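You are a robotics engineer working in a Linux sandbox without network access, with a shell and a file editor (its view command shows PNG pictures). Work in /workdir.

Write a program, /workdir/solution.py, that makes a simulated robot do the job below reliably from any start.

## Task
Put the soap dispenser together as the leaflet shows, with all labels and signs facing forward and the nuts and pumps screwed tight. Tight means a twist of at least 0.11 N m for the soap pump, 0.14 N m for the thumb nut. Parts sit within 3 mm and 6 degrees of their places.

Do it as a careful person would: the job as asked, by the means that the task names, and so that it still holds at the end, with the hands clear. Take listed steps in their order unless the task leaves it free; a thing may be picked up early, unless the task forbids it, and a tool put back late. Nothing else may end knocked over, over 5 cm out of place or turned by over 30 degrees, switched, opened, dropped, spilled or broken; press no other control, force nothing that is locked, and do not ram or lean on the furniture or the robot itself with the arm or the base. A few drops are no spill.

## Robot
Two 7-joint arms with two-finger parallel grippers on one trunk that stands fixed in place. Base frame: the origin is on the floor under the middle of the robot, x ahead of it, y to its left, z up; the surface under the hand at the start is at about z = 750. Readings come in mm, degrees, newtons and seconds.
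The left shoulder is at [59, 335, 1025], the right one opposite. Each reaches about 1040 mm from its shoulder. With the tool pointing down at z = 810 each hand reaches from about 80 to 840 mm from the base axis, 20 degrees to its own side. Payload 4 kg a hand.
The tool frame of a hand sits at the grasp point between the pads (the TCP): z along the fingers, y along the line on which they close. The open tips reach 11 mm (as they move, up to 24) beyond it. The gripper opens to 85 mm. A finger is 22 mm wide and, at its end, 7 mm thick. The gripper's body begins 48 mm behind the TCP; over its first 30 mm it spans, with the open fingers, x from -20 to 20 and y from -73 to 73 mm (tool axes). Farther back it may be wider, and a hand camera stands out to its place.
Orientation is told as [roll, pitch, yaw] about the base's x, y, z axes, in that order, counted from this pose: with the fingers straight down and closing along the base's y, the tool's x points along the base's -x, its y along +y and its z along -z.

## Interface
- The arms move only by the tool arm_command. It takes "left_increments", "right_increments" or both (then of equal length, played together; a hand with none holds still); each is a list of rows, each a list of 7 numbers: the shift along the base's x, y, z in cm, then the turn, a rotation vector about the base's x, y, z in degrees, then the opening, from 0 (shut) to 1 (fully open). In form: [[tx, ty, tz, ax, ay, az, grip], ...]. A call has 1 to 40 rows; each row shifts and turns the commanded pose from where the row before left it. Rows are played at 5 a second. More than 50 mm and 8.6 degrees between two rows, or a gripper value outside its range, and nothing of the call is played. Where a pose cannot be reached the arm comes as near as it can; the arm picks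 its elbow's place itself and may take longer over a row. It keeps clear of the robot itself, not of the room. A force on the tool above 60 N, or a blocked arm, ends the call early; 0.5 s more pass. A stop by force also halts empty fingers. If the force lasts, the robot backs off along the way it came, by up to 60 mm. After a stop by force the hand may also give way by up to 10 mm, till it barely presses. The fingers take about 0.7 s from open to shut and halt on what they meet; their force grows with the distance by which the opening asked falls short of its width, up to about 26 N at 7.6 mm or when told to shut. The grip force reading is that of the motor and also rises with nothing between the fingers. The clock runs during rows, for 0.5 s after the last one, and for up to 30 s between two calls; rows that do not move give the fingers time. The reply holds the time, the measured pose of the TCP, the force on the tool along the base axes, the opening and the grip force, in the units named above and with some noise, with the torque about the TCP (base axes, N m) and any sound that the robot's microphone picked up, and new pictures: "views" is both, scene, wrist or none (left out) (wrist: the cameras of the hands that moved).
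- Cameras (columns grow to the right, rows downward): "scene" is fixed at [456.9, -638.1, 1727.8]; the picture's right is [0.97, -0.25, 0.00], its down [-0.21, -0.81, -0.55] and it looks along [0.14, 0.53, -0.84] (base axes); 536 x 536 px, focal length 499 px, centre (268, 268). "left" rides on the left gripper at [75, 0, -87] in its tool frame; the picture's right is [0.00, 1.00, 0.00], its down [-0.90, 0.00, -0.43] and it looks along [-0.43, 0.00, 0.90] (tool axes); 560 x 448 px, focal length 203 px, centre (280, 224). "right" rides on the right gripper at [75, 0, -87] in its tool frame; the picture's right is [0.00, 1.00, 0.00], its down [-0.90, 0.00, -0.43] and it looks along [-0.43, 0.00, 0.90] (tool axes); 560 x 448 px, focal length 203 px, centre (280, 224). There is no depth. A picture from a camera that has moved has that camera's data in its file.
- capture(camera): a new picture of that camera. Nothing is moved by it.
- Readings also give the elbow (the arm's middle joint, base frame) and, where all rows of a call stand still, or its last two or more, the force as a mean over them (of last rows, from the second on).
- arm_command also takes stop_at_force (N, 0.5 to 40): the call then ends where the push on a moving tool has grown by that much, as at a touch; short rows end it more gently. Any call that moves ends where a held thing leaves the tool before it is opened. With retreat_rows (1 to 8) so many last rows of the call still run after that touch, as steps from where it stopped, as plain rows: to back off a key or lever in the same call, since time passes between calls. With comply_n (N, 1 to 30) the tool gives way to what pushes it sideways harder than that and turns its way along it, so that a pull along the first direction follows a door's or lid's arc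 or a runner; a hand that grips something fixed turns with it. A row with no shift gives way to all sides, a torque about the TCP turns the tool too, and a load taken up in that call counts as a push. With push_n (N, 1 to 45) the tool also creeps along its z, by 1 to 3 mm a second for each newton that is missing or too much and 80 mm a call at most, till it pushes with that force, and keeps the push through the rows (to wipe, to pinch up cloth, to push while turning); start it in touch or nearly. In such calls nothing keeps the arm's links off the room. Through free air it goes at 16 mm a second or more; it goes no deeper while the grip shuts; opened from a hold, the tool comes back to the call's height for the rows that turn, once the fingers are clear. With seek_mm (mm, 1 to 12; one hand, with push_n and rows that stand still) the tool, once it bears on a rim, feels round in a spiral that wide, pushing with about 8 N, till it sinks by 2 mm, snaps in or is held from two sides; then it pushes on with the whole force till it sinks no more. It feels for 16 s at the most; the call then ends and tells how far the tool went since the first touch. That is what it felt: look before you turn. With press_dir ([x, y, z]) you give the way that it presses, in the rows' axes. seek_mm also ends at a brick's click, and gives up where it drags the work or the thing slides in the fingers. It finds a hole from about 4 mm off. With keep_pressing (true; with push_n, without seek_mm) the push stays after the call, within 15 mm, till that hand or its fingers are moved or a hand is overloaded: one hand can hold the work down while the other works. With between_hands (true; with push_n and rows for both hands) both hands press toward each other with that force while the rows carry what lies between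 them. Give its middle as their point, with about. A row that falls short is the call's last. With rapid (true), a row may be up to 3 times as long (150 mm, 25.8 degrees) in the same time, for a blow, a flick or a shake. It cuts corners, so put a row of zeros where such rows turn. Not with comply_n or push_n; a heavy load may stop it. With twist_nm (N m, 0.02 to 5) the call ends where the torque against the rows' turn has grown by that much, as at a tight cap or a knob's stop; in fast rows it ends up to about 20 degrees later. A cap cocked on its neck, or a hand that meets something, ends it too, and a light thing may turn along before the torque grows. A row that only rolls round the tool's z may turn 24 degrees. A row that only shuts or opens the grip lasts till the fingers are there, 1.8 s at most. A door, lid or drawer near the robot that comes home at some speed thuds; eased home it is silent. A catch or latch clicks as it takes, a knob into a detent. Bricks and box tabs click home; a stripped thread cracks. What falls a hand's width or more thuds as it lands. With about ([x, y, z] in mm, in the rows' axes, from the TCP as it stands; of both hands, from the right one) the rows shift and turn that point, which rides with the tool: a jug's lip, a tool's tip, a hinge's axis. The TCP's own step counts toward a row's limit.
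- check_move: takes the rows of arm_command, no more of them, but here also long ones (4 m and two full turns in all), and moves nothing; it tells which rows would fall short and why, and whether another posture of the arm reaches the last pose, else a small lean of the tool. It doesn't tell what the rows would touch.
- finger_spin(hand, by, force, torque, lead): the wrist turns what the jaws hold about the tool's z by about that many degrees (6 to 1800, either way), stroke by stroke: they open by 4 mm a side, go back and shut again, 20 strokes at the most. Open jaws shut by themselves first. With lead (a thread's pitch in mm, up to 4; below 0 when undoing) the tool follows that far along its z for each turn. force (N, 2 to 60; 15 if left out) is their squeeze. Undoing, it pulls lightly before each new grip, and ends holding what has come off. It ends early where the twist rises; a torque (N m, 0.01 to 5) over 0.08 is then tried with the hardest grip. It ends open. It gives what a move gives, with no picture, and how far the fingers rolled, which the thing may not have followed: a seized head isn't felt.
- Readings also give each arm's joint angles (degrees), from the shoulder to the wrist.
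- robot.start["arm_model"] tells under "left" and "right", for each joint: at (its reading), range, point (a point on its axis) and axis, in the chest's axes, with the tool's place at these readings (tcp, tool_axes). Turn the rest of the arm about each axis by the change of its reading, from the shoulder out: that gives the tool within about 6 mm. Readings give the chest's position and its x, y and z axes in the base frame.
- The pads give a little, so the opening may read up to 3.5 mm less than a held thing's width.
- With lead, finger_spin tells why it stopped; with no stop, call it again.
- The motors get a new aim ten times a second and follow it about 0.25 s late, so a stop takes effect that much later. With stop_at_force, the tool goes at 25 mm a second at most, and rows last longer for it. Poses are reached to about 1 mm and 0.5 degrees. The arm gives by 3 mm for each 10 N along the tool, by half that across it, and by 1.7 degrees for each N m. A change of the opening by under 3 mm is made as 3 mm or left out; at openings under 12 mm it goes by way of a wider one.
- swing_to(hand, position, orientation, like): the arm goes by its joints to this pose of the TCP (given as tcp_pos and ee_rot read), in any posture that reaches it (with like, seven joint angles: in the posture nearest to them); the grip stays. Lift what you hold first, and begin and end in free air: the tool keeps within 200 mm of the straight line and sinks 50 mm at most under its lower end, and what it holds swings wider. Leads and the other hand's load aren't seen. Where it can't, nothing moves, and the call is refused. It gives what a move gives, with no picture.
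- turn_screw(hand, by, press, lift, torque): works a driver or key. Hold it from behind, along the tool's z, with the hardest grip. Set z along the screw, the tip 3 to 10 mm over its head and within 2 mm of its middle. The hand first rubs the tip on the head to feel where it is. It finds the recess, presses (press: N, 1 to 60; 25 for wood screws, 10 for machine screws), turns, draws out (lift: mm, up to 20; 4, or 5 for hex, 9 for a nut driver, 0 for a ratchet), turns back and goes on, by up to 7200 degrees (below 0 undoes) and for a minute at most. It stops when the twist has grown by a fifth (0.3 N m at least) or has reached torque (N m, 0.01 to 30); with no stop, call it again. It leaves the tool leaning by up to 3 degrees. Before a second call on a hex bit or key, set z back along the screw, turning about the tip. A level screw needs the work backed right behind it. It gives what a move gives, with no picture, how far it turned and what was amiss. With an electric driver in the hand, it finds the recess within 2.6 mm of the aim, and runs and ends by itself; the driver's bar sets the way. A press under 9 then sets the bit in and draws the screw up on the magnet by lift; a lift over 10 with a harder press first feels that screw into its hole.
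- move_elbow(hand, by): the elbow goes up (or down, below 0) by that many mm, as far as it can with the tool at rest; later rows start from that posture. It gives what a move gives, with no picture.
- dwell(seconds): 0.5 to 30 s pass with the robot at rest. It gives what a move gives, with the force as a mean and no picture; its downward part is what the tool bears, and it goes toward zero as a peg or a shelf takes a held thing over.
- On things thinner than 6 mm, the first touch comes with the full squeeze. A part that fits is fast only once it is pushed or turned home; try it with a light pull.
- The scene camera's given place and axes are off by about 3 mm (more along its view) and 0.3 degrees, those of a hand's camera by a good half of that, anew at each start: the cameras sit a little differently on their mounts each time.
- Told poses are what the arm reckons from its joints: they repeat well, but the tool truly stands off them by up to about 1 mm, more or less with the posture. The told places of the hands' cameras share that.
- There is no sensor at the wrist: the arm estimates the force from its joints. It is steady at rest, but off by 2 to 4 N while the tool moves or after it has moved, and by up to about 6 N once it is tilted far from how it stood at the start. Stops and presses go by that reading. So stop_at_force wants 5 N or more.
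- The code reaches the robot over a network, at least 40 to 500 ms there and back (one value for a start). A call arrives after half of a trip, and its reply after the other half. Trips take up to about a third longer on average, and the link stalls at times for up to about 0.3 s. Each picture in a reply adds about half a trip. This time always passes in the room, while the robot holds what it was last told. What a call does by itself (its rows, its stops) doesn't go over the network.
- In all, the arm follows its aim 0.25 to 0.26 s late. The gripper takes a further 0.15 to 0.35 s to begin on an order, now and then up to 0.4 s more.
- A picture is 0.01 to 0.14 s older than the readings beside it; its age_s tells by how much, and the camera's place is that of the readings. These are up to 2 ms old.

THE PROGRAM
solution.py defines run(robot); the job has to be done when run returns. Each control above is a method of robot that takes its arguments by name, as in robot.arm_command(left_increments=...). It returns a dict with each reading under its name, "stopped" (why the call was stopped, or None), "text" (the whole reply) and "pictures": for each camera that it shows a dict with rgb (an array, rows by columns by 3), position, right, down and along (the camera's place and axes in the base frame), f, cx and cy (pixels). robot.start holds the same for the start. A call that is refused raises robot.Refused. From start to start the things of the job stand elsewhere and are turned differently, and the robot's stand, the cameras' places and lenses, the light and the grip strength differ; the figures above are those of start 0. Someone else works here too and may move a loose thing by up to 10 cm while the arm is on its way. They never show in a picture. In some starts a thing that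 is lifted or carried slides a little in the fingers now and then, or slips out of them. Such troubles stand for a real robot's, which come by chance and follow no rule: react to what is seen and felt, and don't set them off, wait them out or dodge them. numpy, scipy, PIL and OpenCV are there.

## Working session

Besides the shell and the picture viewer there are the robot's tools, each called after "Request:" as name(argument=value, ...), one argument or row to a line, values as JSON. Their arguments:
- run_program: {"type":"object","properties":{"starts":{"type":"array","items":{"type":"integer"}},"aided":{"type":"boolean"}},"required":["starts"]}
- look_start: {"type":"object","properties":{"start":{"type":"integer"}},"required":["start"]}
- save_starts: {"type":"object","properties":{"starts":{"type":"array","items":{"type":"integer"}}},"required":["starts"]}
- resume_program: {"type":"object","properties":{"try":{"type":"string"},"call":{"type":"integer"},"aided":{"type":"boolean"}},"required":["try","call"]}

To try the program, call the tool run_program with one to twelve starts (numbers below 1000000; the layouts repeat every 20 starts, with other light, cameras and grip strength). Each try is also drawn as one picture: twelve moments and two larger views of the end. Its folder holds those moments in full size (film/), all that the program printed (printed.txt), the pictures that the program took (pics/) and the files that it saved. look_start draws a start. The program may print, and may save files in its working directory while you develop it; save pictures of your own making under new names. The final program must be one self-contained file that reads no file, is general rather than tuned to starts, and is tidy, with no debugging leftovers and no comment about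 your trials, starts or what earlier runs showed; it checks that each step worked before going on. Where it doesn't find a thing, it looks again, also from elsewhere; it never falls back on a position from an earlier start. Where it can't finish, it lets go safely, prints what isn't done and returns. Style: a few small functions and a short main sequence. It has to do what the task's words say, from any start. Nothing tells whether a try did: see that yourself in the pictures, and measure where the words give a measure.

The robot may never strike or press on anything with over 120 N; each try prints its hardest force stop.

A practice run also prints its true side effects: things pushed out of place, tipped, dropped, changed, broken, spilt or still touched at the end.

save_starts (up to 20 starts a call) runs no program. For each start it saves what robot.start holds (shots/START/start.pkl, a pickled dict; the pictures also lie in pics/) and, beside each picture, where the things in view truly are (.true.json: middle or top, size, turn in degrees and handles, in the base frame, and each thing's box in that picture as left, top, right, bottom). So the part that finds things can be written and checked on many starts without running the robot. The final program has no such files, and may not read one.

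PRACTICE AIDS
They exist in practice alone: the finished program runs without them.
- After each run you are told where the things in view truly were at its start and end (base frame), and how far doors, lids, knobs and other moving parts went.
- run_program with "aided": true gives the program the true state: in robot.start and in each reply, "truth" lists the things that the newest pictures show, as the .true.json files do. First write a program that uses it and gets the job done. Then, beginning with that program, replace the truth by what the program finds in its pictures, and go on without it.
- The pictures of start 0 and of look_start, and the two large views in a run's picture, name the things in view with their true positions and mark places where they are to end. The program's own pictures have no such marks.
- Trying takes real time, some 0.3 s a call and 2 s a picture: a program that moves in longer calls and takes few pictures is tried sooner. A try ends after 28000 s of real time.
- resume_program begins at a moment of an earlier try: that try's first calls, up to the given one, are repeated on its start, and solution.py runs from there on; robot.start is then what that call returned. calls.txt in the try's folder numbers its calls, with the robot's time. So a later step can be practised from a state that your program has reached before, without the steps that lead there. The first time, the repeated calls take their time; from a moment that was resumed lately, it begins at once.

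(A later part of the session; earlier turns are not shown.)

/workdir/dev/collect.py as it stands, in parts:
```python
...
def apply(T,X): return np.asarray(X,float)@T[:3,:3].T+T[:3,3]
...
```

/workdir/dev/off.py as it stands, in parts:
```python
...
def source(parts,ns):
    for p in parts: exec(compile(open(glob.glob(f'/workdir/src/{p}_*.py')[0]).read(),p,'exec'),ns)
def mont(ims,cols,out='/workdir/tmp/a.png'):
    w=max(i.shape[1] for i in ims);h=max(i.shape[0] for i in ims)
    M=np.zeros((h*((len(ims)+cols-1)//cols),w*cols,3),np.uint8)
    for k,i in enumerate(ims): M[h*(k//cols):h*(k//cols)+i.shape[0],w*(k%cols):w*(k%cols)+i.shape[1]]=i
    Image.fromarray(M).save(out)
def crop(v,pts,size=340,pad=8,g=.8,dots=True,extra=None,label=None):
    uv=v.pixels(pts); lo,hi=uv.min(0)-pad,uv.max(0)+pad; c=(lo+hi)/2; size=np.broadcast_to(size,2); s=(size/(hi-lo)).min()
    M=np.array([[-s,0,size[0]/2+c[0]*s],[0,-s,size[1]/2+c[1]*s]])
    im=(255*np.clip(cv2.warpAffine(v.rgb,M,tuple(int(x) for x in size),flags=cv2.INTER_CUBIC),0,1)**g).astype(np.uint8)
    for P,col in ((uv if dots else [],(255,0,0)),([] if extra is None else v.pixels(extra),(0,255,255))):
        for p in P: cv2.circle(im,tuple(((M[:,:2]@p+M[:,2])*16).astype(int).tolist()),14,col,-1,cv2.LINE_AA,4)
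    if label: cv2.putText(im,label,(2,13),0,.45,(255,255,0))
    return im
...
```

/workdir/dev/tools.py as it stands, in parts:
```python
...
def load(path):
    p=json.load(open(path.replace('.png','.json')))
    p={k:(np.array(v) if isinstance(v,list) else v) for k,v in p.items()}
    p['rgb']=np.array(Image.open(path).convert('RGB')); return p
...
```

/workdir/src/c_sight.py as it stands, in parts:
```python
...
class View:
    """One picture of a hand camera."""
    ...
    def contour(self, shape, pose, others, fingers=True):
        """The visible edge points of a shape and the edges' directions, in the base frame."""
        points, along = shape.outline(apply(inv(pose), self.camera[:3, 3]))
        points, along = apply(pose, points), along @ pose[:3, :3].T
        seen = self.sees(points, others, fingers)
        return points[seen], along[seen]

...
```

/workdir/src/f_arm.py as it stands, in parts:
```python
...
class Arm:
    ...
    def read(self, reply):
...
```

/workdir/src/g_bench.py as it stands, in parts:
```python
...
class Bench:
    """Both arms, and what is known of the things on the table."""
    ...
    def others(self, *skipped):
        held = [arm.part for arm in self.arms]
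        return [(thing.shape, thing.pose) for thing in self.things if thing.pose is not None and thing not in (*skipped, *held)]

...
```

```bash
cd /workdir && cut -c1-220 runs/018_start0/debug.txt | head -170
```

```text
[0 0s] SURVEY
[1 6s]  unwind r 430.9,-510.1,1110.3 lean 0,0 yaw 180 roll 15/19 [-53.1, 17.3, -38.3, 77.9, 10.6, 88.5, 15.4]
[2 9s]      -> r 431.4,-510.0,1110.0 lean 0,0 yaw 180 roll 29/19 [-15.6, 13.7, 14.1, 79.1, -3.3, 87.9, 29.2]
[4 13s]  look l 450.1,119.7,1060.1 lean 0,0 yaw 90 roll -56/-55
[6 17s]  look l 540.4,259.7,1060.3 lean -0,-0 yaw 180 roll 7/14
[8 21s]  look l 450.7,330.4,1060.3 lean -0,-0 yaw -90 roll 85/97
[9 25s]  unwind l 430.9,510.9,1109.5 lean -0,0 yaw 180 roll -31/-20 [-13.3, 13.6, 17.5, 79.5, -4.3, 87.6, 30.9]
[10 26s]      -> l 430.9,510.7,1109.6 lean -0,0 yaw 180 roll -31/-20 [-13.2, 13.6, 17.5, 79.6, -4.3, 87.6, 30.7]
[12 30s]  look r 451.2,-120.0,1059.7 lean -0,-0 yaw -90 roll 56/55
[14 34s]  look r 541.1,-260.1,1059.9 lean 0,0 yaw 180 roll -6/-14
[16 38s]  look r 451.2,-330.7,1059.7 lean 0,-0 yaw 90 roll -85/-97
[16 38s]   find stand 6 v True q 0.60/0.60 n2 539.8,-51.9,749.8 y-130.8 t0.0 ERR [-0.2 -1.9  0.3] y0 T0 2.3s
[18 43s]  look r 540.9,-52.1,974.6 lean 0,0 yaw 95 roll -107/-120
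[20 48s]  look r 541.2,-52.8,974.5 lean -0,0 yaw -145 roll 0/-0
[22 53s]  look r 540.9,-51.6,974.4 lean -0,-0 yaw -25 roll 108/120
[23 58s]  unwind r 431.6,-510.0,1109.1 lean 0,0 yaw 179 roll 25/19 [-27.2, 13.8, -1.5, 79.0, 0.3, 87.5, 25.2]
[24 60s]      -> r 431.7,-509.9,1109.4 lean 0,0 yaw 180 roll 29/19 [-15.2, 13.6, 14.5, 79.4, -3.4, 87.6, 29.1]
[26 64s]  look l 540.6,-48.7,973.2 lean -0,-0 yaw -103 roll 110/120
[28 69s]  look l 541.6,-47.7,972.9 lean -0,0 yaw 137 roll -1/-1
[30 74s]  look l 540.3,-49.3,974.1 lean -0,-0 yaw 17 roll -111/-120
[30 74s]   find refill board 6 v True q 0.66/0.66 n2 605.3,220.1,749.9 y-90.0 t0.0 ERR [ 0.3  0.1 -0.1] y-0 T0 1.5s
[30 74s]   find pump board 6 v True q 0.80/0.80 n2 608.2,-388.7,749.9 y-90.3 t0.0 ERR [ 0.2  0.3 -0.1] y-0 T0 1.4s
[30 74s]   find leaflet 6 v True q 0.70/0.70 n2 920.9,-141.4,750.3 y-82.0 t0.0  2.2s
[30 74s]   find shampoo refill 6 v True q 0.82/0.82 n8 605.3,151.0,757.4 y93.8 t0.0 ERR [ 0.3  0.  -0.1] y-89 T0 2.6s
[30 74s]   find conditioner refill 6 v True q 0.81/0.81 n8 645.4,298.5,757.3 y84.5 t0.0 ERR [ 0.4  0.5 -0.2] y180 T0 2.4s
[30 74s]   find body wash refill 6 v True q 0.79/0.80 n8 665.8,220.3,757.3 y3.0 t0.3 ERR [ 0.5  0.1 -0.2] y90 T0 2.5s
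[30 74s]   find lock plate 6 v True q 0.76/0.76 n8 720.6,-94.7,769.8 y90.0 t0.0 ERR [ 0.6  0.3 -0.2] y-180 T0 2.7s
[30 74s]   find left thumb nut 6 v True q 0.90/0.90 n6 575.6,-323.5,757.2 y0.4 t0.0 ERR [ 0.6  0.5 -0.8] y-157 T0 0.7s
[30 74s]   find right thumb nut 6 v True q 0.00/0.66 n6 699.6,-513.3,753.8 y-0.0 t0.0 ERR [-0.4  1.7 -0.2] y-26 T86 0.6s
[30 74s]   find shampoo pump 6 v True q 0.59/0.59 n11 649.2,-318.9,866.7 y-89.7 t0.0 ERR [ 1.7  0.  -1.3] y0 T0 3.1s
[30 74s]   find conditioner pump 6 v True q 0.00/0.59 n11 647.0,-459.0,868.3 y-92.0 t0.0 ERR [0.5 0.3 0.3] y-2 T0 3.1s
[30 74s]   find body wash pump 6 v True q 0.00/0.57 n11 649.0,-389.4,866.6 y-93.7 t0.0 ERR [ 1.5  0.1 -1.4] y-4 T0 3.3s
[30 74s]   find shampoo sign 6 v True q 0.00/0.69 n3 530.2,220.5,757.3 y-90.1 t0.0 ERR [ 0.2  0.5 -0.7] y-0 T0 0.3s
[30 74s]   find conditioner sign 6 v True q 0.00/0.69 n3 530.1,147.8,758.0 y-90.1 t0.0 ERR [ 0.1 -0.2 -0. ] y-0 T0 0.4s
[30 74s]   find body wash sign 6 v True q 0.80/0.80 n3 530.4,292.5,757.1 y-90.1 t0.0 ERR [ 0.4  0.5 -0.9] y-0 T0 0.4s
[30 74s]   orient shampoo refill False 82/0 83/4 82/-3 82/-4 605.3,151.0,757.6 y-176.1 t0.0 ERR [0.3 0.  0.1] y1 T0
[30 74s]   orient conditioner refill False 81/0 81/0 81/4 81/-1 645.4,298.5,757.6 y-95.3 t0.0 ERR [0.4 0.5 0.1] y-0 T0
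[30 74s]   orient body wash refill False 80/-1 80/0 80/1 80/5 665.8,220.3,757.3 y-87.2 t0.3 ERR [ 0.5  0.1 -0.2] y-0 T0
[30 74s]   orient left thumb nut False 90/0 91/0 82/-8 66/-3 68/-3 59/-2 65/-0 60/-1 69/-1 65/0 79/0 76/0 65/0 68/0 67/-1 575.6,-323.4,757.7 y0.6 t0.0 ERR [ 0.6  0.6 -0.3] y-156 T0
[30 74s]   orient right thumb nut False 66/0 66/0 61/-3 50/3 68/3 40/2 37/0 55/0 58/0 55/0 70/0 46/0 61/0 48/0 37/0 697.0,-508.2,760.5 y27.6 t86.0 ERR [ 0.3  0.6 -0. ] y2 T86
[30 74s]   orient shampoo sign False 70/0 70/0 530.2,220.9,757.3 y-89.8 t0.0 ERR [ 0.2  0.9 -0.7] y0 T0
[30 74s]   orient conditioner sign False 70/0 70/0 530.1,147.7,758.0 y-90.1 t0.0 ERR [ 0.1 -0.3  0. ] y-0 T0
[30 74s]   orient body wash sign False 79/0 79/0 530.4,292.5,757.0 y-90.0 t0.0 ERR [ 0.4  0.5 -1. ] y-0 T0
[30 74s] ===== shampoo refill
[32 112s]  look l 611.5,210.7,974.8 lean -0,-0 yaw -95 roll 88/102
[34 119s]  look l 564.7,110.5,974.4 lean 0,-0 yaw 45 roll -97/-105
[34 119s]   find refill board 2 v True q 0.78/0.78 n1 605.0,221.1,749.9 y-90.1 t0.0 ERR [-0.   1.1 -0.1] y-0 T0 0.1s
[34 119s]   find shampoo refill 2 v True q 0.89/0.89 n1 605.0,151.5,758.1 y-178.0 t0.0 ERR [-0.   0.5  0.6] y-1 T0 0.1s
[34 119s]   orient shampoo refill False 89/5 89/-2 88/-1 88/0 605.0,151.5,758.2 y-178.0 t0.0 ERR [-0.   0.5  0.7] y-1 T0
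[36 124s]  look l 660.1,125.0,974.4 lean -0,-0 yaw 155 roll -4/-3
[36 124s]   find refill board 3 v True q 0.81/0.81 n1 604.9,220.9,749.8 y-90.1 t0.0 ERR [-0.1  0.9 -0.2] y-0 T0 0.1s
[36 124s]   find shampoo refill 3 v True q 0.85/0.85 n1 605.0,151.4,758.0 y-177.6 t0.0 ERR [0.  0.4 0.5] y-1 T0 0.1s
[36 124s]   orient shampoo refill True 85/5 85/-2 84/-1 84/-4 605.0,151.4,758.0 y-177.6 t0.0 ERR [0.  0.4 0.5] y-1 T0
[36 124s] IN_PLACE shampoo refill False [-124.6  -97.6   -3.3] [ -0.1  -0.  -46.7]
[36 124s] PLAN shampoo refill left grip [ -0.    0.  133.2  -0.   -0.  -60. ] to stand -70.0,16.0,12.0 y0.0 t0.0 rolls -33 26 0.5s
[39 129s]  look l 605.8,151.5,972.0 lean -0,-0 yaw 122 roll -34/-35
[39 129s]   find shampoo refill 1 v True q 0.83/0.83 n1 604.9,151.0,758.1 y-176.9 t0.0 ERR [-0.1  0.   0.6] y0 T0 0.1s
[41 133s]  look l 605.7,150.5,929.7 lean -0,-0 yaw 123 roll -33/-33
[41 133s]   find shampoo refill 2 v True q 0.83/0.83 n1 604.8,151.0,758.1 y-176.9 t0.0 ERR [-0.2  0.   0.6] y0 T0 0.1s
[44 139s]  picked shampoo refill l 605.5,151.3,919.0 lean -0,-0 yaw 123 roll -33/-33 gap 24.0
[47 144s]  look l 591.0,-2.4,1082.0 lean -2,-3 yaw 168 roll 22/23 hold change [-0.1  0.1  0.1] [-0.   0.1  0.5] ERR [ 0.1  0.4 -0.5] y0 T4
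[47 144s]   find stand 1 v True q 0.81/0.81 n1 539.6,-49.7,749.4 y-130.9 t0.1 ERR [-0.4  0.4 -0.1] y0 T0 0.1s
[49 153s]  look l 599.4,-7.4,921.4 lean -0,-1 yaw 169 roll 23/26 hold change [ 0.1 -0.1 -0. ] [ 0.   0.  -0.4] ERR [ 0.4  0.6 -0.2] y0 T0
[49 153s]   find stand 2 v True q 0.80/0.80 n1 539.5,-49.2,749.7 y-130.9 t0.1 ERR [-0.6  0.8  0.2] y0 T0 0.1s
[50 156s]    > arm_command l stopped in row 14 (left hand): the force on the tool changed by as much as was asked; the commanded  [598.8, -6.9, 895.4] F [-0.6, 0.5, 1.2] [-0.06, 0.0, 0.06] gap 24.0
[50 156s]  let go l 598.8,-6.9,895.4 lean -0,-0 yaw 169 roll 23/25 -70.6,16.8,12.7 y-0.2 t0.1
[54 164s]  unwind l 429.9,510.4,1110.1 lean -0,-0 yaw -180 roll -28/-19 [-20.6, 13.1, 7.6, 79.6, -1.9, 87.2, 28.1]
[55 165s]      -> l 429.9,510.4,1110.0 lean -0,-0 yaw 180 roll -30/-20 [-14.9, 13.2, 15.1, 79.8, -3.6, 87.3, 29.8]
[57 171s]  look r 617.1,-64.4,974.4 lean 0,-0 yaw 106 roll -92/-104
[59 178s]  look r 546.6,26.6,974.1 lean -0,-0 yaw -34 roll 99/105
[59 178s]   find stand 2 v True q 0.58/0.58 n3 539.7,-49.4,749.4 y-130.8 t0.1 ERR [-0.4  0.7 -0.1] y0 T0 1.9s
[59 178s]   find shampoo refill 2 v True q 0.65/0.65 n1 598.0,-6.8,762.2 y-129.9 t0.1 ERR [0.9 0.2 0.7] y1 T0 0.1s
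[59 178s]   orient shampoo refill False 65/5 65/0 65/-2 65/0 598.0,-6.8,762.2 y-129.8 t0.1 ERR [0.9 0.2 0.7] y1 T0
[61 185s]  look r 645.1,27.5,975.5 lean 2,-4 yaw -144 roll 3/2
[61 185s]   find stand 3 v True q 0.59/0.59 n3 539.8,-49.4,749.1 y-130.8 t0.1 ERR [-0.3  0.7 -0.4] y0 T0 2.0s
[61 185s]   find shampoo refill 3 v True q 0.66/0.66 n1 598.0,-6.7,762.1 y-129.6 t0.1 ERR [0.9 0.3 0.6] y1 T0 0.1s
[61 185s]   orient shampoo refill False 66/5 66/0 66/-2 66/-2 598.0,-6.7,762.1 y-129.6 t0.1 ERR [0.9 0.3 0.6] y1 T0
[64 194s]  look r 601.9,53.3,925.4 lean 0,-1 yaw -94 roll 46/48
[64 194s]   find stand 4 v True q 0.58/0.58 n3 539.8,-49.3,749.4 y-130.9 t0.0 ERR [-0.2  0.7 -0.1] y0 T0 2.2s
[64 194s]   find shampoo refill 4 v True q 0.65/0.65 n1 598.0,-6.7,762.1 y-129.4 t0.1 ERR [1.  0.3 0.6] y2 T0 0.1s
[64 194s]   orient shampoo refill True 66/6 66/0 66/-2 65/-4 598.0,-6.7,762.1 y-129.4 t0.1 ERR [1.  0.3 0.6] y2 T0
[64 194s] IN_PLACE shampoo refill True [-0.4  0.1  0.6] [0.  0.1 1.4]
[64 194s] ===== done shampoo refill True
[64 194s] ===== conditioner refill
[66 202s]  unwind r 430.2,-509.9,1110.5 lean -0,-0 yaw 180 roll 28/19 [-17.7, 13.0, 11.0, 79.8, -2.4, 87.0, 28.3]
[67 202s]      -> r 430.2,-509.7,1110.7 lean -0,-0 yaw 180 roll 29/19 [-15.1, 13.0, 14.3, 80.0, -3.1, 87.0, 29.1]
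[69 207s]  look l 634.0,359.0,974.3 lean 0,-0 yaw -80 roll 85/103
[71 214s]  look l 614.0,247.7,974.3 lean 0,-0 yaw 61 roll -101/-105
[71 214s]   find refill board 2 v True q 0.79/0.79 n1 604.5,220.4,749.8 y-90.0 t0.0 ERR [-0.5  0.4 -0.2] y-0 T0 0.1s
[71 214s]   find conditioner refill 2 v True q 0.83/0.83 n1 644.9,298.5,757.8 y-95.0 t0.0 ERR [-0.1  0.5  0.3] y0 T0 0.1s
[71 214s]   orient conditioner refill False 83/0 83/-4 83/0 83/-5 644.9,298.5,757.8 y-95.0 t0.0 ERR [-0.1  0.5  0.3] y0 T0
[73 219s]  look l 702.3,289.6,974.2 lean -0,-0 yaw 170 roll -7/-3
[73 219s]   find refill board 3 v True q 0.79/0.79 n1 604.5,220.3,750.0 y-90.1 t0.0 ERR [-0.5  0.3 -0. ] y-0 T0 0.1s
[73 219s]   find conditioner refill 3 v True q 0.80/0.80 n1 644.8,298.2,757.9 y-95.9 t0.0 ERR [-0.2  0.2  0.4] y-1 T0 0.1s
[73 219s]   orient conditioner refill False 81/0 80/-4 80/-5 80/-5 644.8,298.2,757.9 y-95.9 t0.0 ERR [-0.2  0.2  0.4] y-1 T0
[76 226s]  look l 675.0,247.3,921.9 lean 0,-0 yaw 120 roll -49/-47
[76 226s]   find refill board 4 v True q 0.80/0.80 n1 604.5,220.2,750.0 y-90.0 t0.0 ERR [-0.5  0.2  0. ] y0 T0 0.1s
[76 226s]   find conditioner refill 4 v True q 0.83/0.83 n1 644.8,298.2,758.0 y-95.7 t0.0 ERR [-0.2  0.2  0.5] y-1 T0 0.1s
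[76 226s]   orient conditioner refill False 83/0 83/-7 83/-5 83/-5 644.8,298.2,758.0 y-95.7 t0.0 ERR [-0.2  0.2  0.5] y-1 T0
[80 237s]  look l 690.4,338.2,895.0 lean -0,0 yaw -140 roll 33/44
[80 237s]   find refill board 5 v True q 0.80/0.80 n1 604.4,220.2,750.0 y-90.0 t0.0 ERR [-0.6  0.2  0. ] y0 T0 0.2s
[80 237s]   find conditioner refill 5 v True q 0.83/0.83 n1 644.8,298.1,758.0 y-95.4 t0.0 ERR [-0.2  0.1  0.5] y-0 T0 0.2s
[80 237s]   orient conditioner refill True 83/0 83/-6 83/-7 83/-7 644.8,298.1,758.0 y-95.5 t0.0 ERR [-0.2  0.1  0.5] y-0 T0
[80 237s] IN_PLACE conditioner refill False [-331.5 -163.9   -3.5] [ 0.   0.  35.4]
[80 237s] PLAN conditioner refill left grip [  0.    0.  133.2  -0.    0.  -90. ] to stand 0.0,16.0,12.0 y0.0 t0.0 rolls 4 2 0.6s
[84 243s]  look l 643.9,298.5,972.4 lean 0,0 yaw 175 roll -4/3
[84 243s]   find conditioner refill 1 v True q 0.86/0.86 n1 644.6,298.0,757.8 y-95.8 t0.0 ERR [-0.4  0.   0.3] y-1 T0 0.1s
[86 247s]  look l 643.9,298.0,931.3 lean 0,0 yaw 174 roll -4/3
[86 247s]   find conditioner refill 2 v True q 0.85/0.85 n1 644.6,298.0,757.9 y-95.8 t0.0 ERR [-0.4  0.   0.4] y-1 T0 0.1s
[89 254s]  picked conditioner refill l 643.6,298.6,920.3 lean 0,0 yaw 174 roll -4/3 gap 24.0
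[92 259s]  look l 544.5,-55.3,1083.7 lean -2,-2 yaw 140 roll -1/1 hold change [ 0.2  0.9 -0.2] [-0.1  0.1 -0.1] ERR [-0.3 -0.1 -0. ] y-1 T3
[92 259s]   find stand 1 v True q 0.80/0.80 n1 538.9,-49.5,749.3 y-130.9 t0.0 ERR [-1.1  0.5 -0.2] y0 T0 0.1s
[94 268s]  look l 550.3,-59.9,921.8 lean 1,0 yaw 139 roll -1/2 hold change [ 0.2  0.1 -0.2] [-0.  -0.  -0.6] ERR [-0.2 -0.4  0.2] y-1 T0
[94 268s]   find stand 2 v True q 0.77/0.77 n1 539.2,-49.5,749.4 y-130.9 t0.0 ERR [-0.8  0.5 -0.1] y0 T0 0.1s
[95 271s]    > arm_command l stopped in row 14 (left hand): the force on the tool changed by as much as was asked; the commanded  [550.1, -59.6, 896.4] F [-0.5, 0.5, 0.9] [-0.07, 0.08, -0.02] gap 24.0
[95 271s]  let go l 550.1,-59.6,896.4 lean 1,0 yaw 138 roll -1/2 0.8,15.3,12.9 y-0.2 t0.3
[99 279s]  unwind l 430.6,510.5,1110.2 lean 0,-0 yaw 180 roll -30/-20 [-14.4, 13.2, 15.7, 79.8, -3.6, 87.2, 30.1]
[100 280s]      -> l 430.8,510.1,1110.2 lean 0,-0 yaw 180 roll -30/-20 [-14.3, 13.2, 15.7, 79.8, -3.5, 87.2, 30.0]
[102 284s]  look r 567.1,-117.6,975.1 lean -0,0 yaw 106 roll -79/-103
[104 291s]  look r 499.8,-27.6,975.4 lean 0,-0 yaw -34 roll 106/106
[104 291s]   find stand 2 v True q 0.61/0.61 n3 539.9,-49.2,749.6 y-131.0 t0.0 ERR [-0.1  0.8  0.1] y-0 T0 1.7s
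[104 291s]   find conditioner refill 2 v True q 0.66/0.66 n1 550.7,-60.3,762.3 y-127.9 t0.3 ERR [ 0.1 -0.2  0.8] y3 T0 0.1s
[104 291s]   orient conditioner refill False 66/5 67/-1 67/-3 67/0 550.7,-60.3,762.2 y-127.7 t0.3 ERR [ 0.1 -0.2  0.7] y3 T0
[106 298s]  look r 598.1,-25.9,975.9 lean -0,-0 yaw -144 roll 12/2
[106 298s]   find stand 3 v True q 0.62/0.62 n1 539.9,-49.4,749.6 y-131.0 t0.0 ERR [-0.1  0.6  0.1] y-0 T0 0.2s
[106 298s]   find conditioner refill 3 v True q 0.67/0.67 n1 550.7,-60.3,762.2 y-129.1 t0.3 ERR [ 0.1 -0.2  0.7] y2 T0 0.1s
[106 298s]   orient conditioner refill False 67/5 67/-0 68/-3 68/-5 550.7,-60.3,762.2 y-129.2 t0.3 ERR [ 0.1 -0.3  0.7] y2 T0
[109 304s]  look r 554.0,-0.7,925.7 lean 0,-1 yaw -94 roll 53/47
[109 304s]   find stand 4 v True q 0.61/0.61 n3 539.9,-49.4,749.5 y-131.0 t0.0 ERR [-0.1  0.6  0. ] y0 T0 2.3s
[109 304s]   find conditioner refill 4 v True q 0.70/0.70 n1 550.6,-60.2,762.1 y-129.2 t0.3 ERR [ 0.  -0.2  0.6] y2 T0 0.1s
[109 304s]   orient conditioner refill True 70/6 70/-0 71/-3 70/-7 550.6,-60.2,762.1 y-129.2 t0.3 ERR [ 0.  -0.2  0.6] y2 T0
[109 304s] IN_PLACE conditioner refill True [ 1.1 -0.8  0.6] [-0.2 -0.2  1.8]
[109 304s] ===== done conditioner refill True
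[109 304s] ===== body wash refill
[111 312s]  unwind r 429.4,-511.5,1110.8 lean -0,-0 yaw 180 roll 34/20 [-2.3, 13.9, 32.3, 80.2, -7.5, 87.7, 34.1]
[112 313s]      -> r 429.3,-511.4,1110.9 lean -0,-0 yaw -180 roll 31/20 [-12.5, 13.1, 18.4, 79.9, -4.1, 87.3, 30.7]
[114 317s]  look l 661.7,280.0,975.0 lean 0,0 yaw -86 roll 88/103
[116 325s]  look l 629.2,171.1,975.0 lean -0,0 yaw 53 roll -102/-106
[116 325s]   find refill board 2 v True q 0.81/0.81 n1 604.7,220.5,750.0 y-90.0 t0.0 ERR [-0.3  0.5 -0. ] y-0 T0 0.1s
[116 325s]   find body wash refill 2 v True q 0.86/0.86 n1 665.4,220.5,758.2 y-86.6 t0.3 ERR [0.1 0.3 0.7] y0 T0 0.1s
[116 325s]   orient body wash refill False 86/0 85/-3 85/0 85/-5 665.4,220.5,758.2 y-86.6 t0.3 ERR [0.1 0.3 0.7] y0 T0
[118 330s]  look l 721.7,202.6,974.9 lean -0,-2 yaw 163 roll -6/-3
[118 330s]   find refill board 3 v True q 0.81/0.81 n1 604.7,220.5,749.8 y-90.1 t0.0 ERR [-0.3  0.5 -0.2] y-0 T0 0.1s
[118 330s]   find body wash refill 3 v True q 0.84/0.84 n1 665.4,220.4,757.9 y-86.7 t0.3 ERR [0.1 0.3 0.4] y0 T0 0.1s
[118 330s]   orient body wash refill False 84/0 84/-3 84/-4 84/-5 665.4,220.4,757.9 y-86.7 t0.3 ERR [0.1 0.3 0.4] y0 T0
[121 338s]  look l 688.8,164.6,893.7 lean -0,-0 yaw 114 roll -48/-48
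[121 338s]   find refill board 4 v True q 0.81/0.81 n1 604.6,220.5,749.8 y-90.1 t0.0 ERR [-0.4  0.5 -0.2] y-0 T0 0.1s
[121 338s]   find body wash refill 4 v True q 0.85/0.85 n1 665.3,220.4,758.0 y-86.5 t0.3 ERR [0.1 0.2 0.5] y0 T0 0.1s
[121 338s]   orient body wash refill True 85/1 84/-7 85/-4 84/-5 665.3,220.4,758.0 y-86.5 t0.3 ERR [0.1 0.2 0.5] y0 T0
[121 338s] IN_PLACE body wash refill False [-356.   -98.2   -3.5] [ 0.2  0.2 44.4]
[121 338s] PLAN body wash refill left grip [   0.     0.   133.2   -0.     0.  -105. ] to stand 70.0,16.0,12.0 y0.0 t0.0 rolls 4 -7 0.6s
[125 344s]  look l 664.8,219.5,971.3 lean 0,-1 yaw 168 roll -2/3
[125 344s]   find body wash refill 1 v True q 0.80/0.80 n1 665.3,220.5,757.5 y-86.3 t0.3 ERR [-0.   0.3  0. ] y1 T0 0.1s
[127 348s]  look l 664.8,219.4,928.2 lean 0,-1 yaw 168 roll -2/4
[127 348s]   find body wash refill 2 v True q 0.80/0.80 n1 665.2,220.3,757.7 y-86.4 t0.3 ERR [-0.1  0.2  0.2] y1 T0 0.1s
[130 354s]  picked body wash refill l 664.6,219.8,919.3 lean 0,-0 yaw 169 roll -2/4 gap 23.2
[133 360s]  look l 501.6,-108.9,1083.6 lean -2,-2 yaw 124 roll -10/-8 hold change [-0.3  0.4 -0.3] [-0.1 -0.1  0.6] ERR [-0.4 -0.3 -0. ] y0 T3
[133 360s]   find stand 1 v True q 0.82/0.82 n1 539.1,-49.6,749.4 y-130.9 t0.0 ERR [-0.9  0.4 -0.1] y0 T0 0.1s
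[135 368s]  look l 505.6,-113.5,922.6 lean 0,-0 yaw 125 roll -8/-6 hold change [ 0.2 -0.1 -0.3] [ 0. -0.  0.] ERR [-0.3  0.4  0.3] y-0 T0
[135 368s]   find stand 2 v True q 0.78/0.78 n1 539.2,-49.2,749.3 y-130.8 t0.0 ERR [-0.8  0.9 -0.2] y0 T0 0.1s
[136 372s]    > arm_command l stopped in row 14 (left hand): the force on the tool changed by as much as was asked; the commanded  [505.6, -113.1, 895.1] F [-0.9, 0.7, 1.0] [-0.03, -0.06, -0.05] gap 23.2
[136 372s]  let go l 505.6,-113.1,895.1 lean 0,-0 yaw 125 roll -8/-6 70.4,16.5,13.0 y-0.3 t0.1
[140 380s]  unwind l 430.4,509.4,1109.0 lean 0,-0 yaw -180 roll -30/-19 [-11.7, 13.2, 18.9, 80.2, -4.2, 87.0, 30.2]
[141 382s]      -> l 430.6,509.0,1109.1 lean 0,-0 yaw -180 roll -29/-19 [-14.2, 13.1, 15.6, 80.2, -3.5, 86.9, 29.4]
[143 385s]  look r 520.7,-172.7,975.7 lean -0,0 yaw 106 roll -79/-100
[145 392s]  look r 455.8,-82.1,976.7 lean 0,-0 yaw -35 roll 106/106
[145 392s]   find stand 2 v True q 0.65/0.65 n1 539.9,-49.0,749.6 y-131.0 t0.0 ERR [-0.1  1.   0.1] y-0 T0 0.1s
[145 392s]   find body wash refill 2 v True q 0.61/0.61 n9 506.0,-113.1,762.0 y-122.9 t0.1 ERR [ 0.1 -0.1  0.5] y8 T0 1.5s
[145 392s]   orient body wash refill False 61/5 61/-2 62/-2 61/0 506.1,-113.1,761.9 y-121.5 t0.1 ERR [ 0.1 -0.   0.4] y9 T0
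[147 399s]  look r 554.6,-77.6,975.2 lean 0,-0 yaw -145 roll 12/3
```

```bash
cd /workdir && sed -n '171,$p' runs/018_start0/debug.txt | cut -c1-240 | grep -v "^ " | head -60
```

```text
[147 399s]   find stand 3 v True q 0.64/0.64 n1 539.9,-49.3,749.6 y-130.9 t0.0 ERR [-0.1  0.7  0.1] y0 T0 0.2s
[147 399s]   find body wash refill 3 v True q 0.59/0.62 n9 506.2,-113.4,761.9 y47.9 t0.2 ERR [ 0.2 -0.2  0.4] y179 T0 1.9s
[147 399s]   orient body wash refill False 60/-2 60/-5 60/5 60/-1 506.3,-113.7,762.2 y-125.0 t0.2 ERR [ 0.2 -0.5  0.7] y6 T0
[150 407s]  look r 511.0,-51.9,925.3 lean 0,-0 yaw -95 roll 52/47
[150 407s]   find stand 4 v True q 0.63/0.63 n1 540.0,-49.2,749.5 y-130.9 t0.0 ERR [-0.   0.8 -0. ] y0 T0 0.3s
[150 407s]   find body wash refill 4 v True q 0.60/0.63 n9 506.3,-113.4,761.9 y47.9 t0.2 ERR [ 0.1 -0.2  0.4] y179 T0 2.2s
[150 407s]   orient body wash refill False 60/-2 61/-7 60/5 60/-1 506.3,-113.5,761.9 y-125.7 t0.2 ERR [ 0.2 -0.4  0.4] y5 T0
[154 418s]  look r 563.7,-127.1,924.7 lean 0,-0 yaw 165 roll -26/-43
[154 418s]   find stand 5 v True q 0.62/0.62 n1 539.8,-49.3,749.6 y-130.9 t0.0 ERR [-0.2  0.7  0.1] y0 T0 0.3s
[154 418s]   find body wash refill 5 v True q 0.62/0.62 n1 506.3,-113.6,761.9 y-126.6 t0.2 ERR [ 0.1 -0.4  0.4] y4 T0 0.1s
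[154 418s]   orient body wash refill True 63/5 62/-1 62/-4 63/-7 506.3,-113.6,761.9 y-127.3 t0.2 ERR [ 0.1 -0.4  0.4] y4 T0
[154 418s] IN_PLACE body wash refill True [0.6 0.7 0.3] [ 0.2 -0.   3.6]
[154 418s] ===== done body wash refill True
[154 418s] ===== lock plate
[157 424s]  look r 721.5,-153.2,975.1 lean 1,-4 yaw 93 roll -94/-105
[159 431s]  look r 679.1,-50.7,975.2 lean 1,-3 yaw -48 roll 109/106
[159 431s]   find lock plate 2 v True q 0.73/0.73 n1 720.8,-95.0,769.7 y90.0 t0.0 ERR [ 0.8  0.  -0.3] y180 T0 0.1s
[161 436s]  look r 770.6,-74.2,976.1 lean 6,-16 yaw -158 roll 8/0
[161 436s]   find lock plate 3 v True q 0.72/0.72 n1 720.8,-95.0,769.5 y89.9 t0.0 ERR [ 0.8  0.  -0.5] y180 T0 0.1s
[164 446s]  look r 736.9,-39.1,843.3 lean 3,-6 yaw -108 roll 53/47
[164 446s]   find lock plate 4 v True q 0.72/0.72 n1 720.7,-95.2,769.6 y90.1 t0.0 ERR [ 0.7 -0.2 -0.4] y-180 T0 0.1s
[168 461s]  look r 771.7,-124.7,843.8 lean 2,-8 yaw 153 roll -36/-46
[168 461s]   find lock plate 5 v True q 0.72/0.72 n1 720.6,-95.0,769.9 y90.0 t0.0 ERR [ 0.6 -0.  -0.1] y180 T0 0.2s
[172 474s]  look r 688.4,-145.2,841.7 lean 0,0 yaw 58 roll -123/-143
[172 474s]   find lock plate 6 v True q 0.73/0.73 n1 720.6,-95.1,769.8 y90.0 t0.0 ERR [ 0.6 -0.1 -0.2] y180 T0 0.2s
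[176 492s]  look r 661.4,-82.1,845.4 lean 0,-0 yaw -13 roll 141/140
[176 492s]   find lock plate 7 v True q 0.74/0.74 n1 720.6,-95.0,769.8 y90.0 t0.0 ERR [ 0.6 -0.  -0.2] y180 T0 0.2s
[180 508s]  look r 771.1,-73.9,845.9 lean 4,-10 yaw -157 roll 7/0
[180 508s]   find lock plate 8 v True q 0.75/0.75 n1 720.5,-95.1,769.8 y90.0 t0.0 ERR [ 0.5 -0.1 -0.2] y-180 T0 0.3s
[180 508s] IN_PLACE lock plate False [-83.8 150.5 -97.8] [   0.    -0.  -139.1]
[180 508s] PLAN lock plate right grip [  0.   -0.   21.1   0.    0.  180. ] to stand 0.0,16.0,118.0 y180.0 t0.0 rolls 68 14 0.1s
[184 517s]  look r 718.3,-96.1,968.5 lean 2,-6 yaw -90 roll 71/68
[184 517s]   find lock plate 1 v True q 0.84/0.84 n1 720.6,-94.9,769.6 y90.0 t0.0 ERR [ 0.6  0.1 -0.4] y-180 T0 0.0s
[186 526s]  look r 721.8,-95.7,810.6 lean -0,-0 yaw -90 roll 71/68
[186 526s]   find lock plate 2 v True q 0.81/0.81 n1 720.6,-94.6,770.0 y90.0 t0.0 ERR [0.6 0.4 0. ] y180 T0 0.1s
[189 531s]  picked lock plate r 720.8,-95.8,812.6 lean -0,-0 yaw -90 roll 71/67 gap 44.0
[192 537s]  look r 551.8,-60.6,972.0 lean 0,-0 yaw -131 roll 25/15 hold change [ 0.2 -0.1 -0.2] [ 0.1 -0.5  0.1] ERR [ 1.2 -0.  -0.1] y-180 T0
[192 537s]   find stand 1 v False q 0.00/0.11 n3 539.8,-49.3,749.6 y-130.9 t0.0 ERR [-0.2  0.7  0.1] y0 T0 1.5s
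[192 537s] TROUBLE the stand is not where it was @ watch<home_in<put<install<run<run<<module>
[195 550s] TROUBLE the arm fell short @ follow<lower<put_back<install<run<run<<module>
[195 550s] Traceback (most recent call last):
<run_path>.Trouble: the stand is not where it was

During handling of the above exception, another exception occurred:

Traceback (most recent call last):
<run_path>.Trouble: the arm fell short

[195 550s] END cpu 74
```

```bash
cd /workdir && cat > dev/rp.py <<'E'
"""replay helpers: R=Run('018_start0'); R.view(n); R.bench(n)"""
import sys,pickle,types,glob,json
sys.path.insert(0,'/workdir/dev')
from off import *
ns={}; source('abcdefgh',ns); globals().update({k:v for k,v in ns.items() if not k.startswith('__')})
_start=pickle.load(open('/workdir/data/20.pkl','rb'))[0][1]
class Run:
    def __init__(s,name):
        s.dir=glob.glob(f'/workdir/runs/{name}*')[0]; d=pickle.load(open(s.dir+'/looks.pkl','rb')); s.looks={l['n']:l for l in d['looks']}; s.calls=d['calls']
        s.b=Bench(types.SimpleNamespace(start=_start)); s.t={t.name:t for t in s.b.things}
    def view(s,n,load=True,mount=None):
        l=s.looks[n]; f=f"{s.dir}/pics/{n:03d}_{l['side']}"; p=json.load(open(f+'.json')); p['rgb']=np.array(Image.open(f+'.png').convert('RGB'))
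        last=[k for k in s.looks.values() if k['side']==l['side']][-1]
        a=types.SimpleNamespace(side=l['side'],tool=l['tool'],gap=l['gap'],mount=last['mount'] if mount is None else mount,white=last['white']); v=View(a,p); v.l=l
        if load and l['held']: v.load=[(s.t[l['held']].shape,l['poses'][l['held']])]
        return v
    def bench(s,n):
        l=s.looks[n]
        for k,p in l['poses'].items(): s.t[k].pose=p
        for a in s.b.arms: a.part=s.t[l['held']] if l['held'] and a.side==l['side'] else None
        return s.b
    def draw(s,n,names=(),size=(700,560),focus=None,g=.8,pad=25,after=False):
        v=s.view(n,False); b=s.bench(n); P=[]
        if after:
            m=min([k for k in s.looks if k>n],default=n); b=s.bench(m)
        for k in names:
            t=s.t[k]; P.append(v.contour(t.shape,t.pose,b.others(t))[0])
        P=np.concatenate(P) if P else np.zeros((0,3))
        if focus is None:
            F=apply(v.camera,np.array([[-280,-224,v.focal],[280,224,v.focal]])); pad=0
        else: F=apply(s.t[focus].pose,s.t[focus].shape.cloud)
        return crop(v,F,size,pad,g,False,P if len(P) else None,str(n))
def P(T): return '%.1f,%.1f,%.1f y%.1f t%.1f' % (*T[:3, 3], np.degrees(np.arctan2(T[1, 0], T[0, 0])), np.degrees(np.arccos(np.clip(T[2, 2], -1, 1))))
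E
cat > tmp/r1.py <<'E'
import sys; sys.path.insert(0,'/workdir/dev')
from rp import *
R=Run('018'); mont([R.draw(192,['lock plate']),R.draw(147,['body wash refill'],focus='body wash refill')],2)
E
OMP_NUM_THREADS=1 python3 tmp/r1.py
```

```text
Traceback (most recent call last):
  File "/workdir/tmp/r1.py", line 3, in <module>
    R=Run('018'); mont([R.draw(192,['lock plate']),R.draw(147,['body wash refill'],focus='body wash refill')],2)
                                                   ~~~~~~^^^^^^^^^^^^^^^^^^^^^^^^^^^^^^^^^^^^^^^^^^^^^^^^^^^
  File "/workdir/dev/rp.py", line 23, in draw
    v=s.view(n,False); b=s.bench(n); P=[]
  File "/workdir/dev/rp.py", line 12, in view
    l=s.looks[n]; f=f"{s.dir}/pics/{n:03d}_{l['side']}"; p=json.load(open(f+'.json')); p['rgb']=np.array(Image.open(f+'.png').convert('RGB'))
                                                                     ~~~~^^^^^^^^^^^
FileNotFoundError: [Errno 2] No such file or directory: '/workdir/runs/018_start0/pics/147_right.json'
```

View /workdir/tmp/a.png

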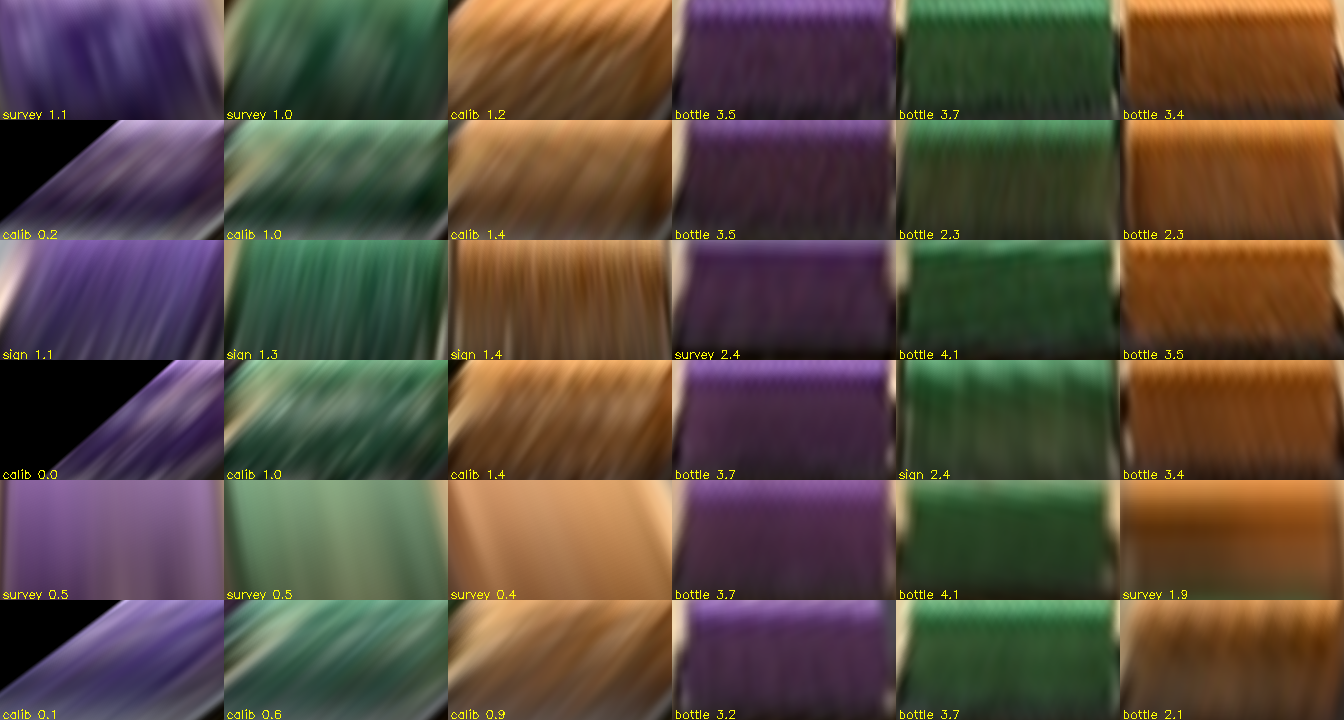

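```bash
cd /workdir && ls runs/018_start0/pics | grep png | tr '\n' ' '; ls runs/018_start0; du -sh runs/018_start0
```

```text
000_left.png 000_right.png 000_scene.png 006_left.png 008_left.png 011_left.png 016_right.png 019_right.png 021_right.png 024_right.png 026_right.png 029_right.png 035_left.png 037_left.png 040_left.png 043_left.png 046_left.png 048_left.png 052_left.png 054_left.png 061_left.png 065_left.png 075_right.png 077_right.png 080_right.png 083_right.png 089_left.png 092_left.png 094_left.png 098_left.png 102_left.png 107_left.png 109_left.png 116_left.png 119_left.png 128_right.png 130_right.png 132_right.png 136_right.png 142_left.png 144_left.png 146_left.png 150_left.png 154_left.png 156_left.png 163_left.png 165_left.png 174_right.png 176_right.png 179_right.png 182_right.png 186_right.png 190_right.png 192_right.png 194_right.png 198_right.png 202_right.png 207_right.png 211_right.png 216_right.png 220_right.png 222_right.png 229_right.png calls.txt
debug.txt
film
film.png
looks.pkl
pics
printed.txt
solution.py
25M	runs/018_start0
```

```bash
cd /workdir && python3 - <<'E'
p='dev/rp.py'; s=open(p).read()
s=s.replace("""f=f"{s.dir}/pics/{n:03d}_{l['side']}";""","f=s.files[n];")
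s=s.replace("s.calls=d['calls']\n","s.calls=d['calls']\n        F=sorted((f[:-4] for f in glob.glob(s.dir+'/pics/*.png')),key=lambda f:int(f.split('/')[-1].split('_')[0])); s.files=dict(zip(list(s.looks)[::-1],F[::-1]))\n")
open(p,'w').write(s)
E
OMP_NUM_THREADS=1 python3 tmp/r1.py
```

```text
(no output)
```

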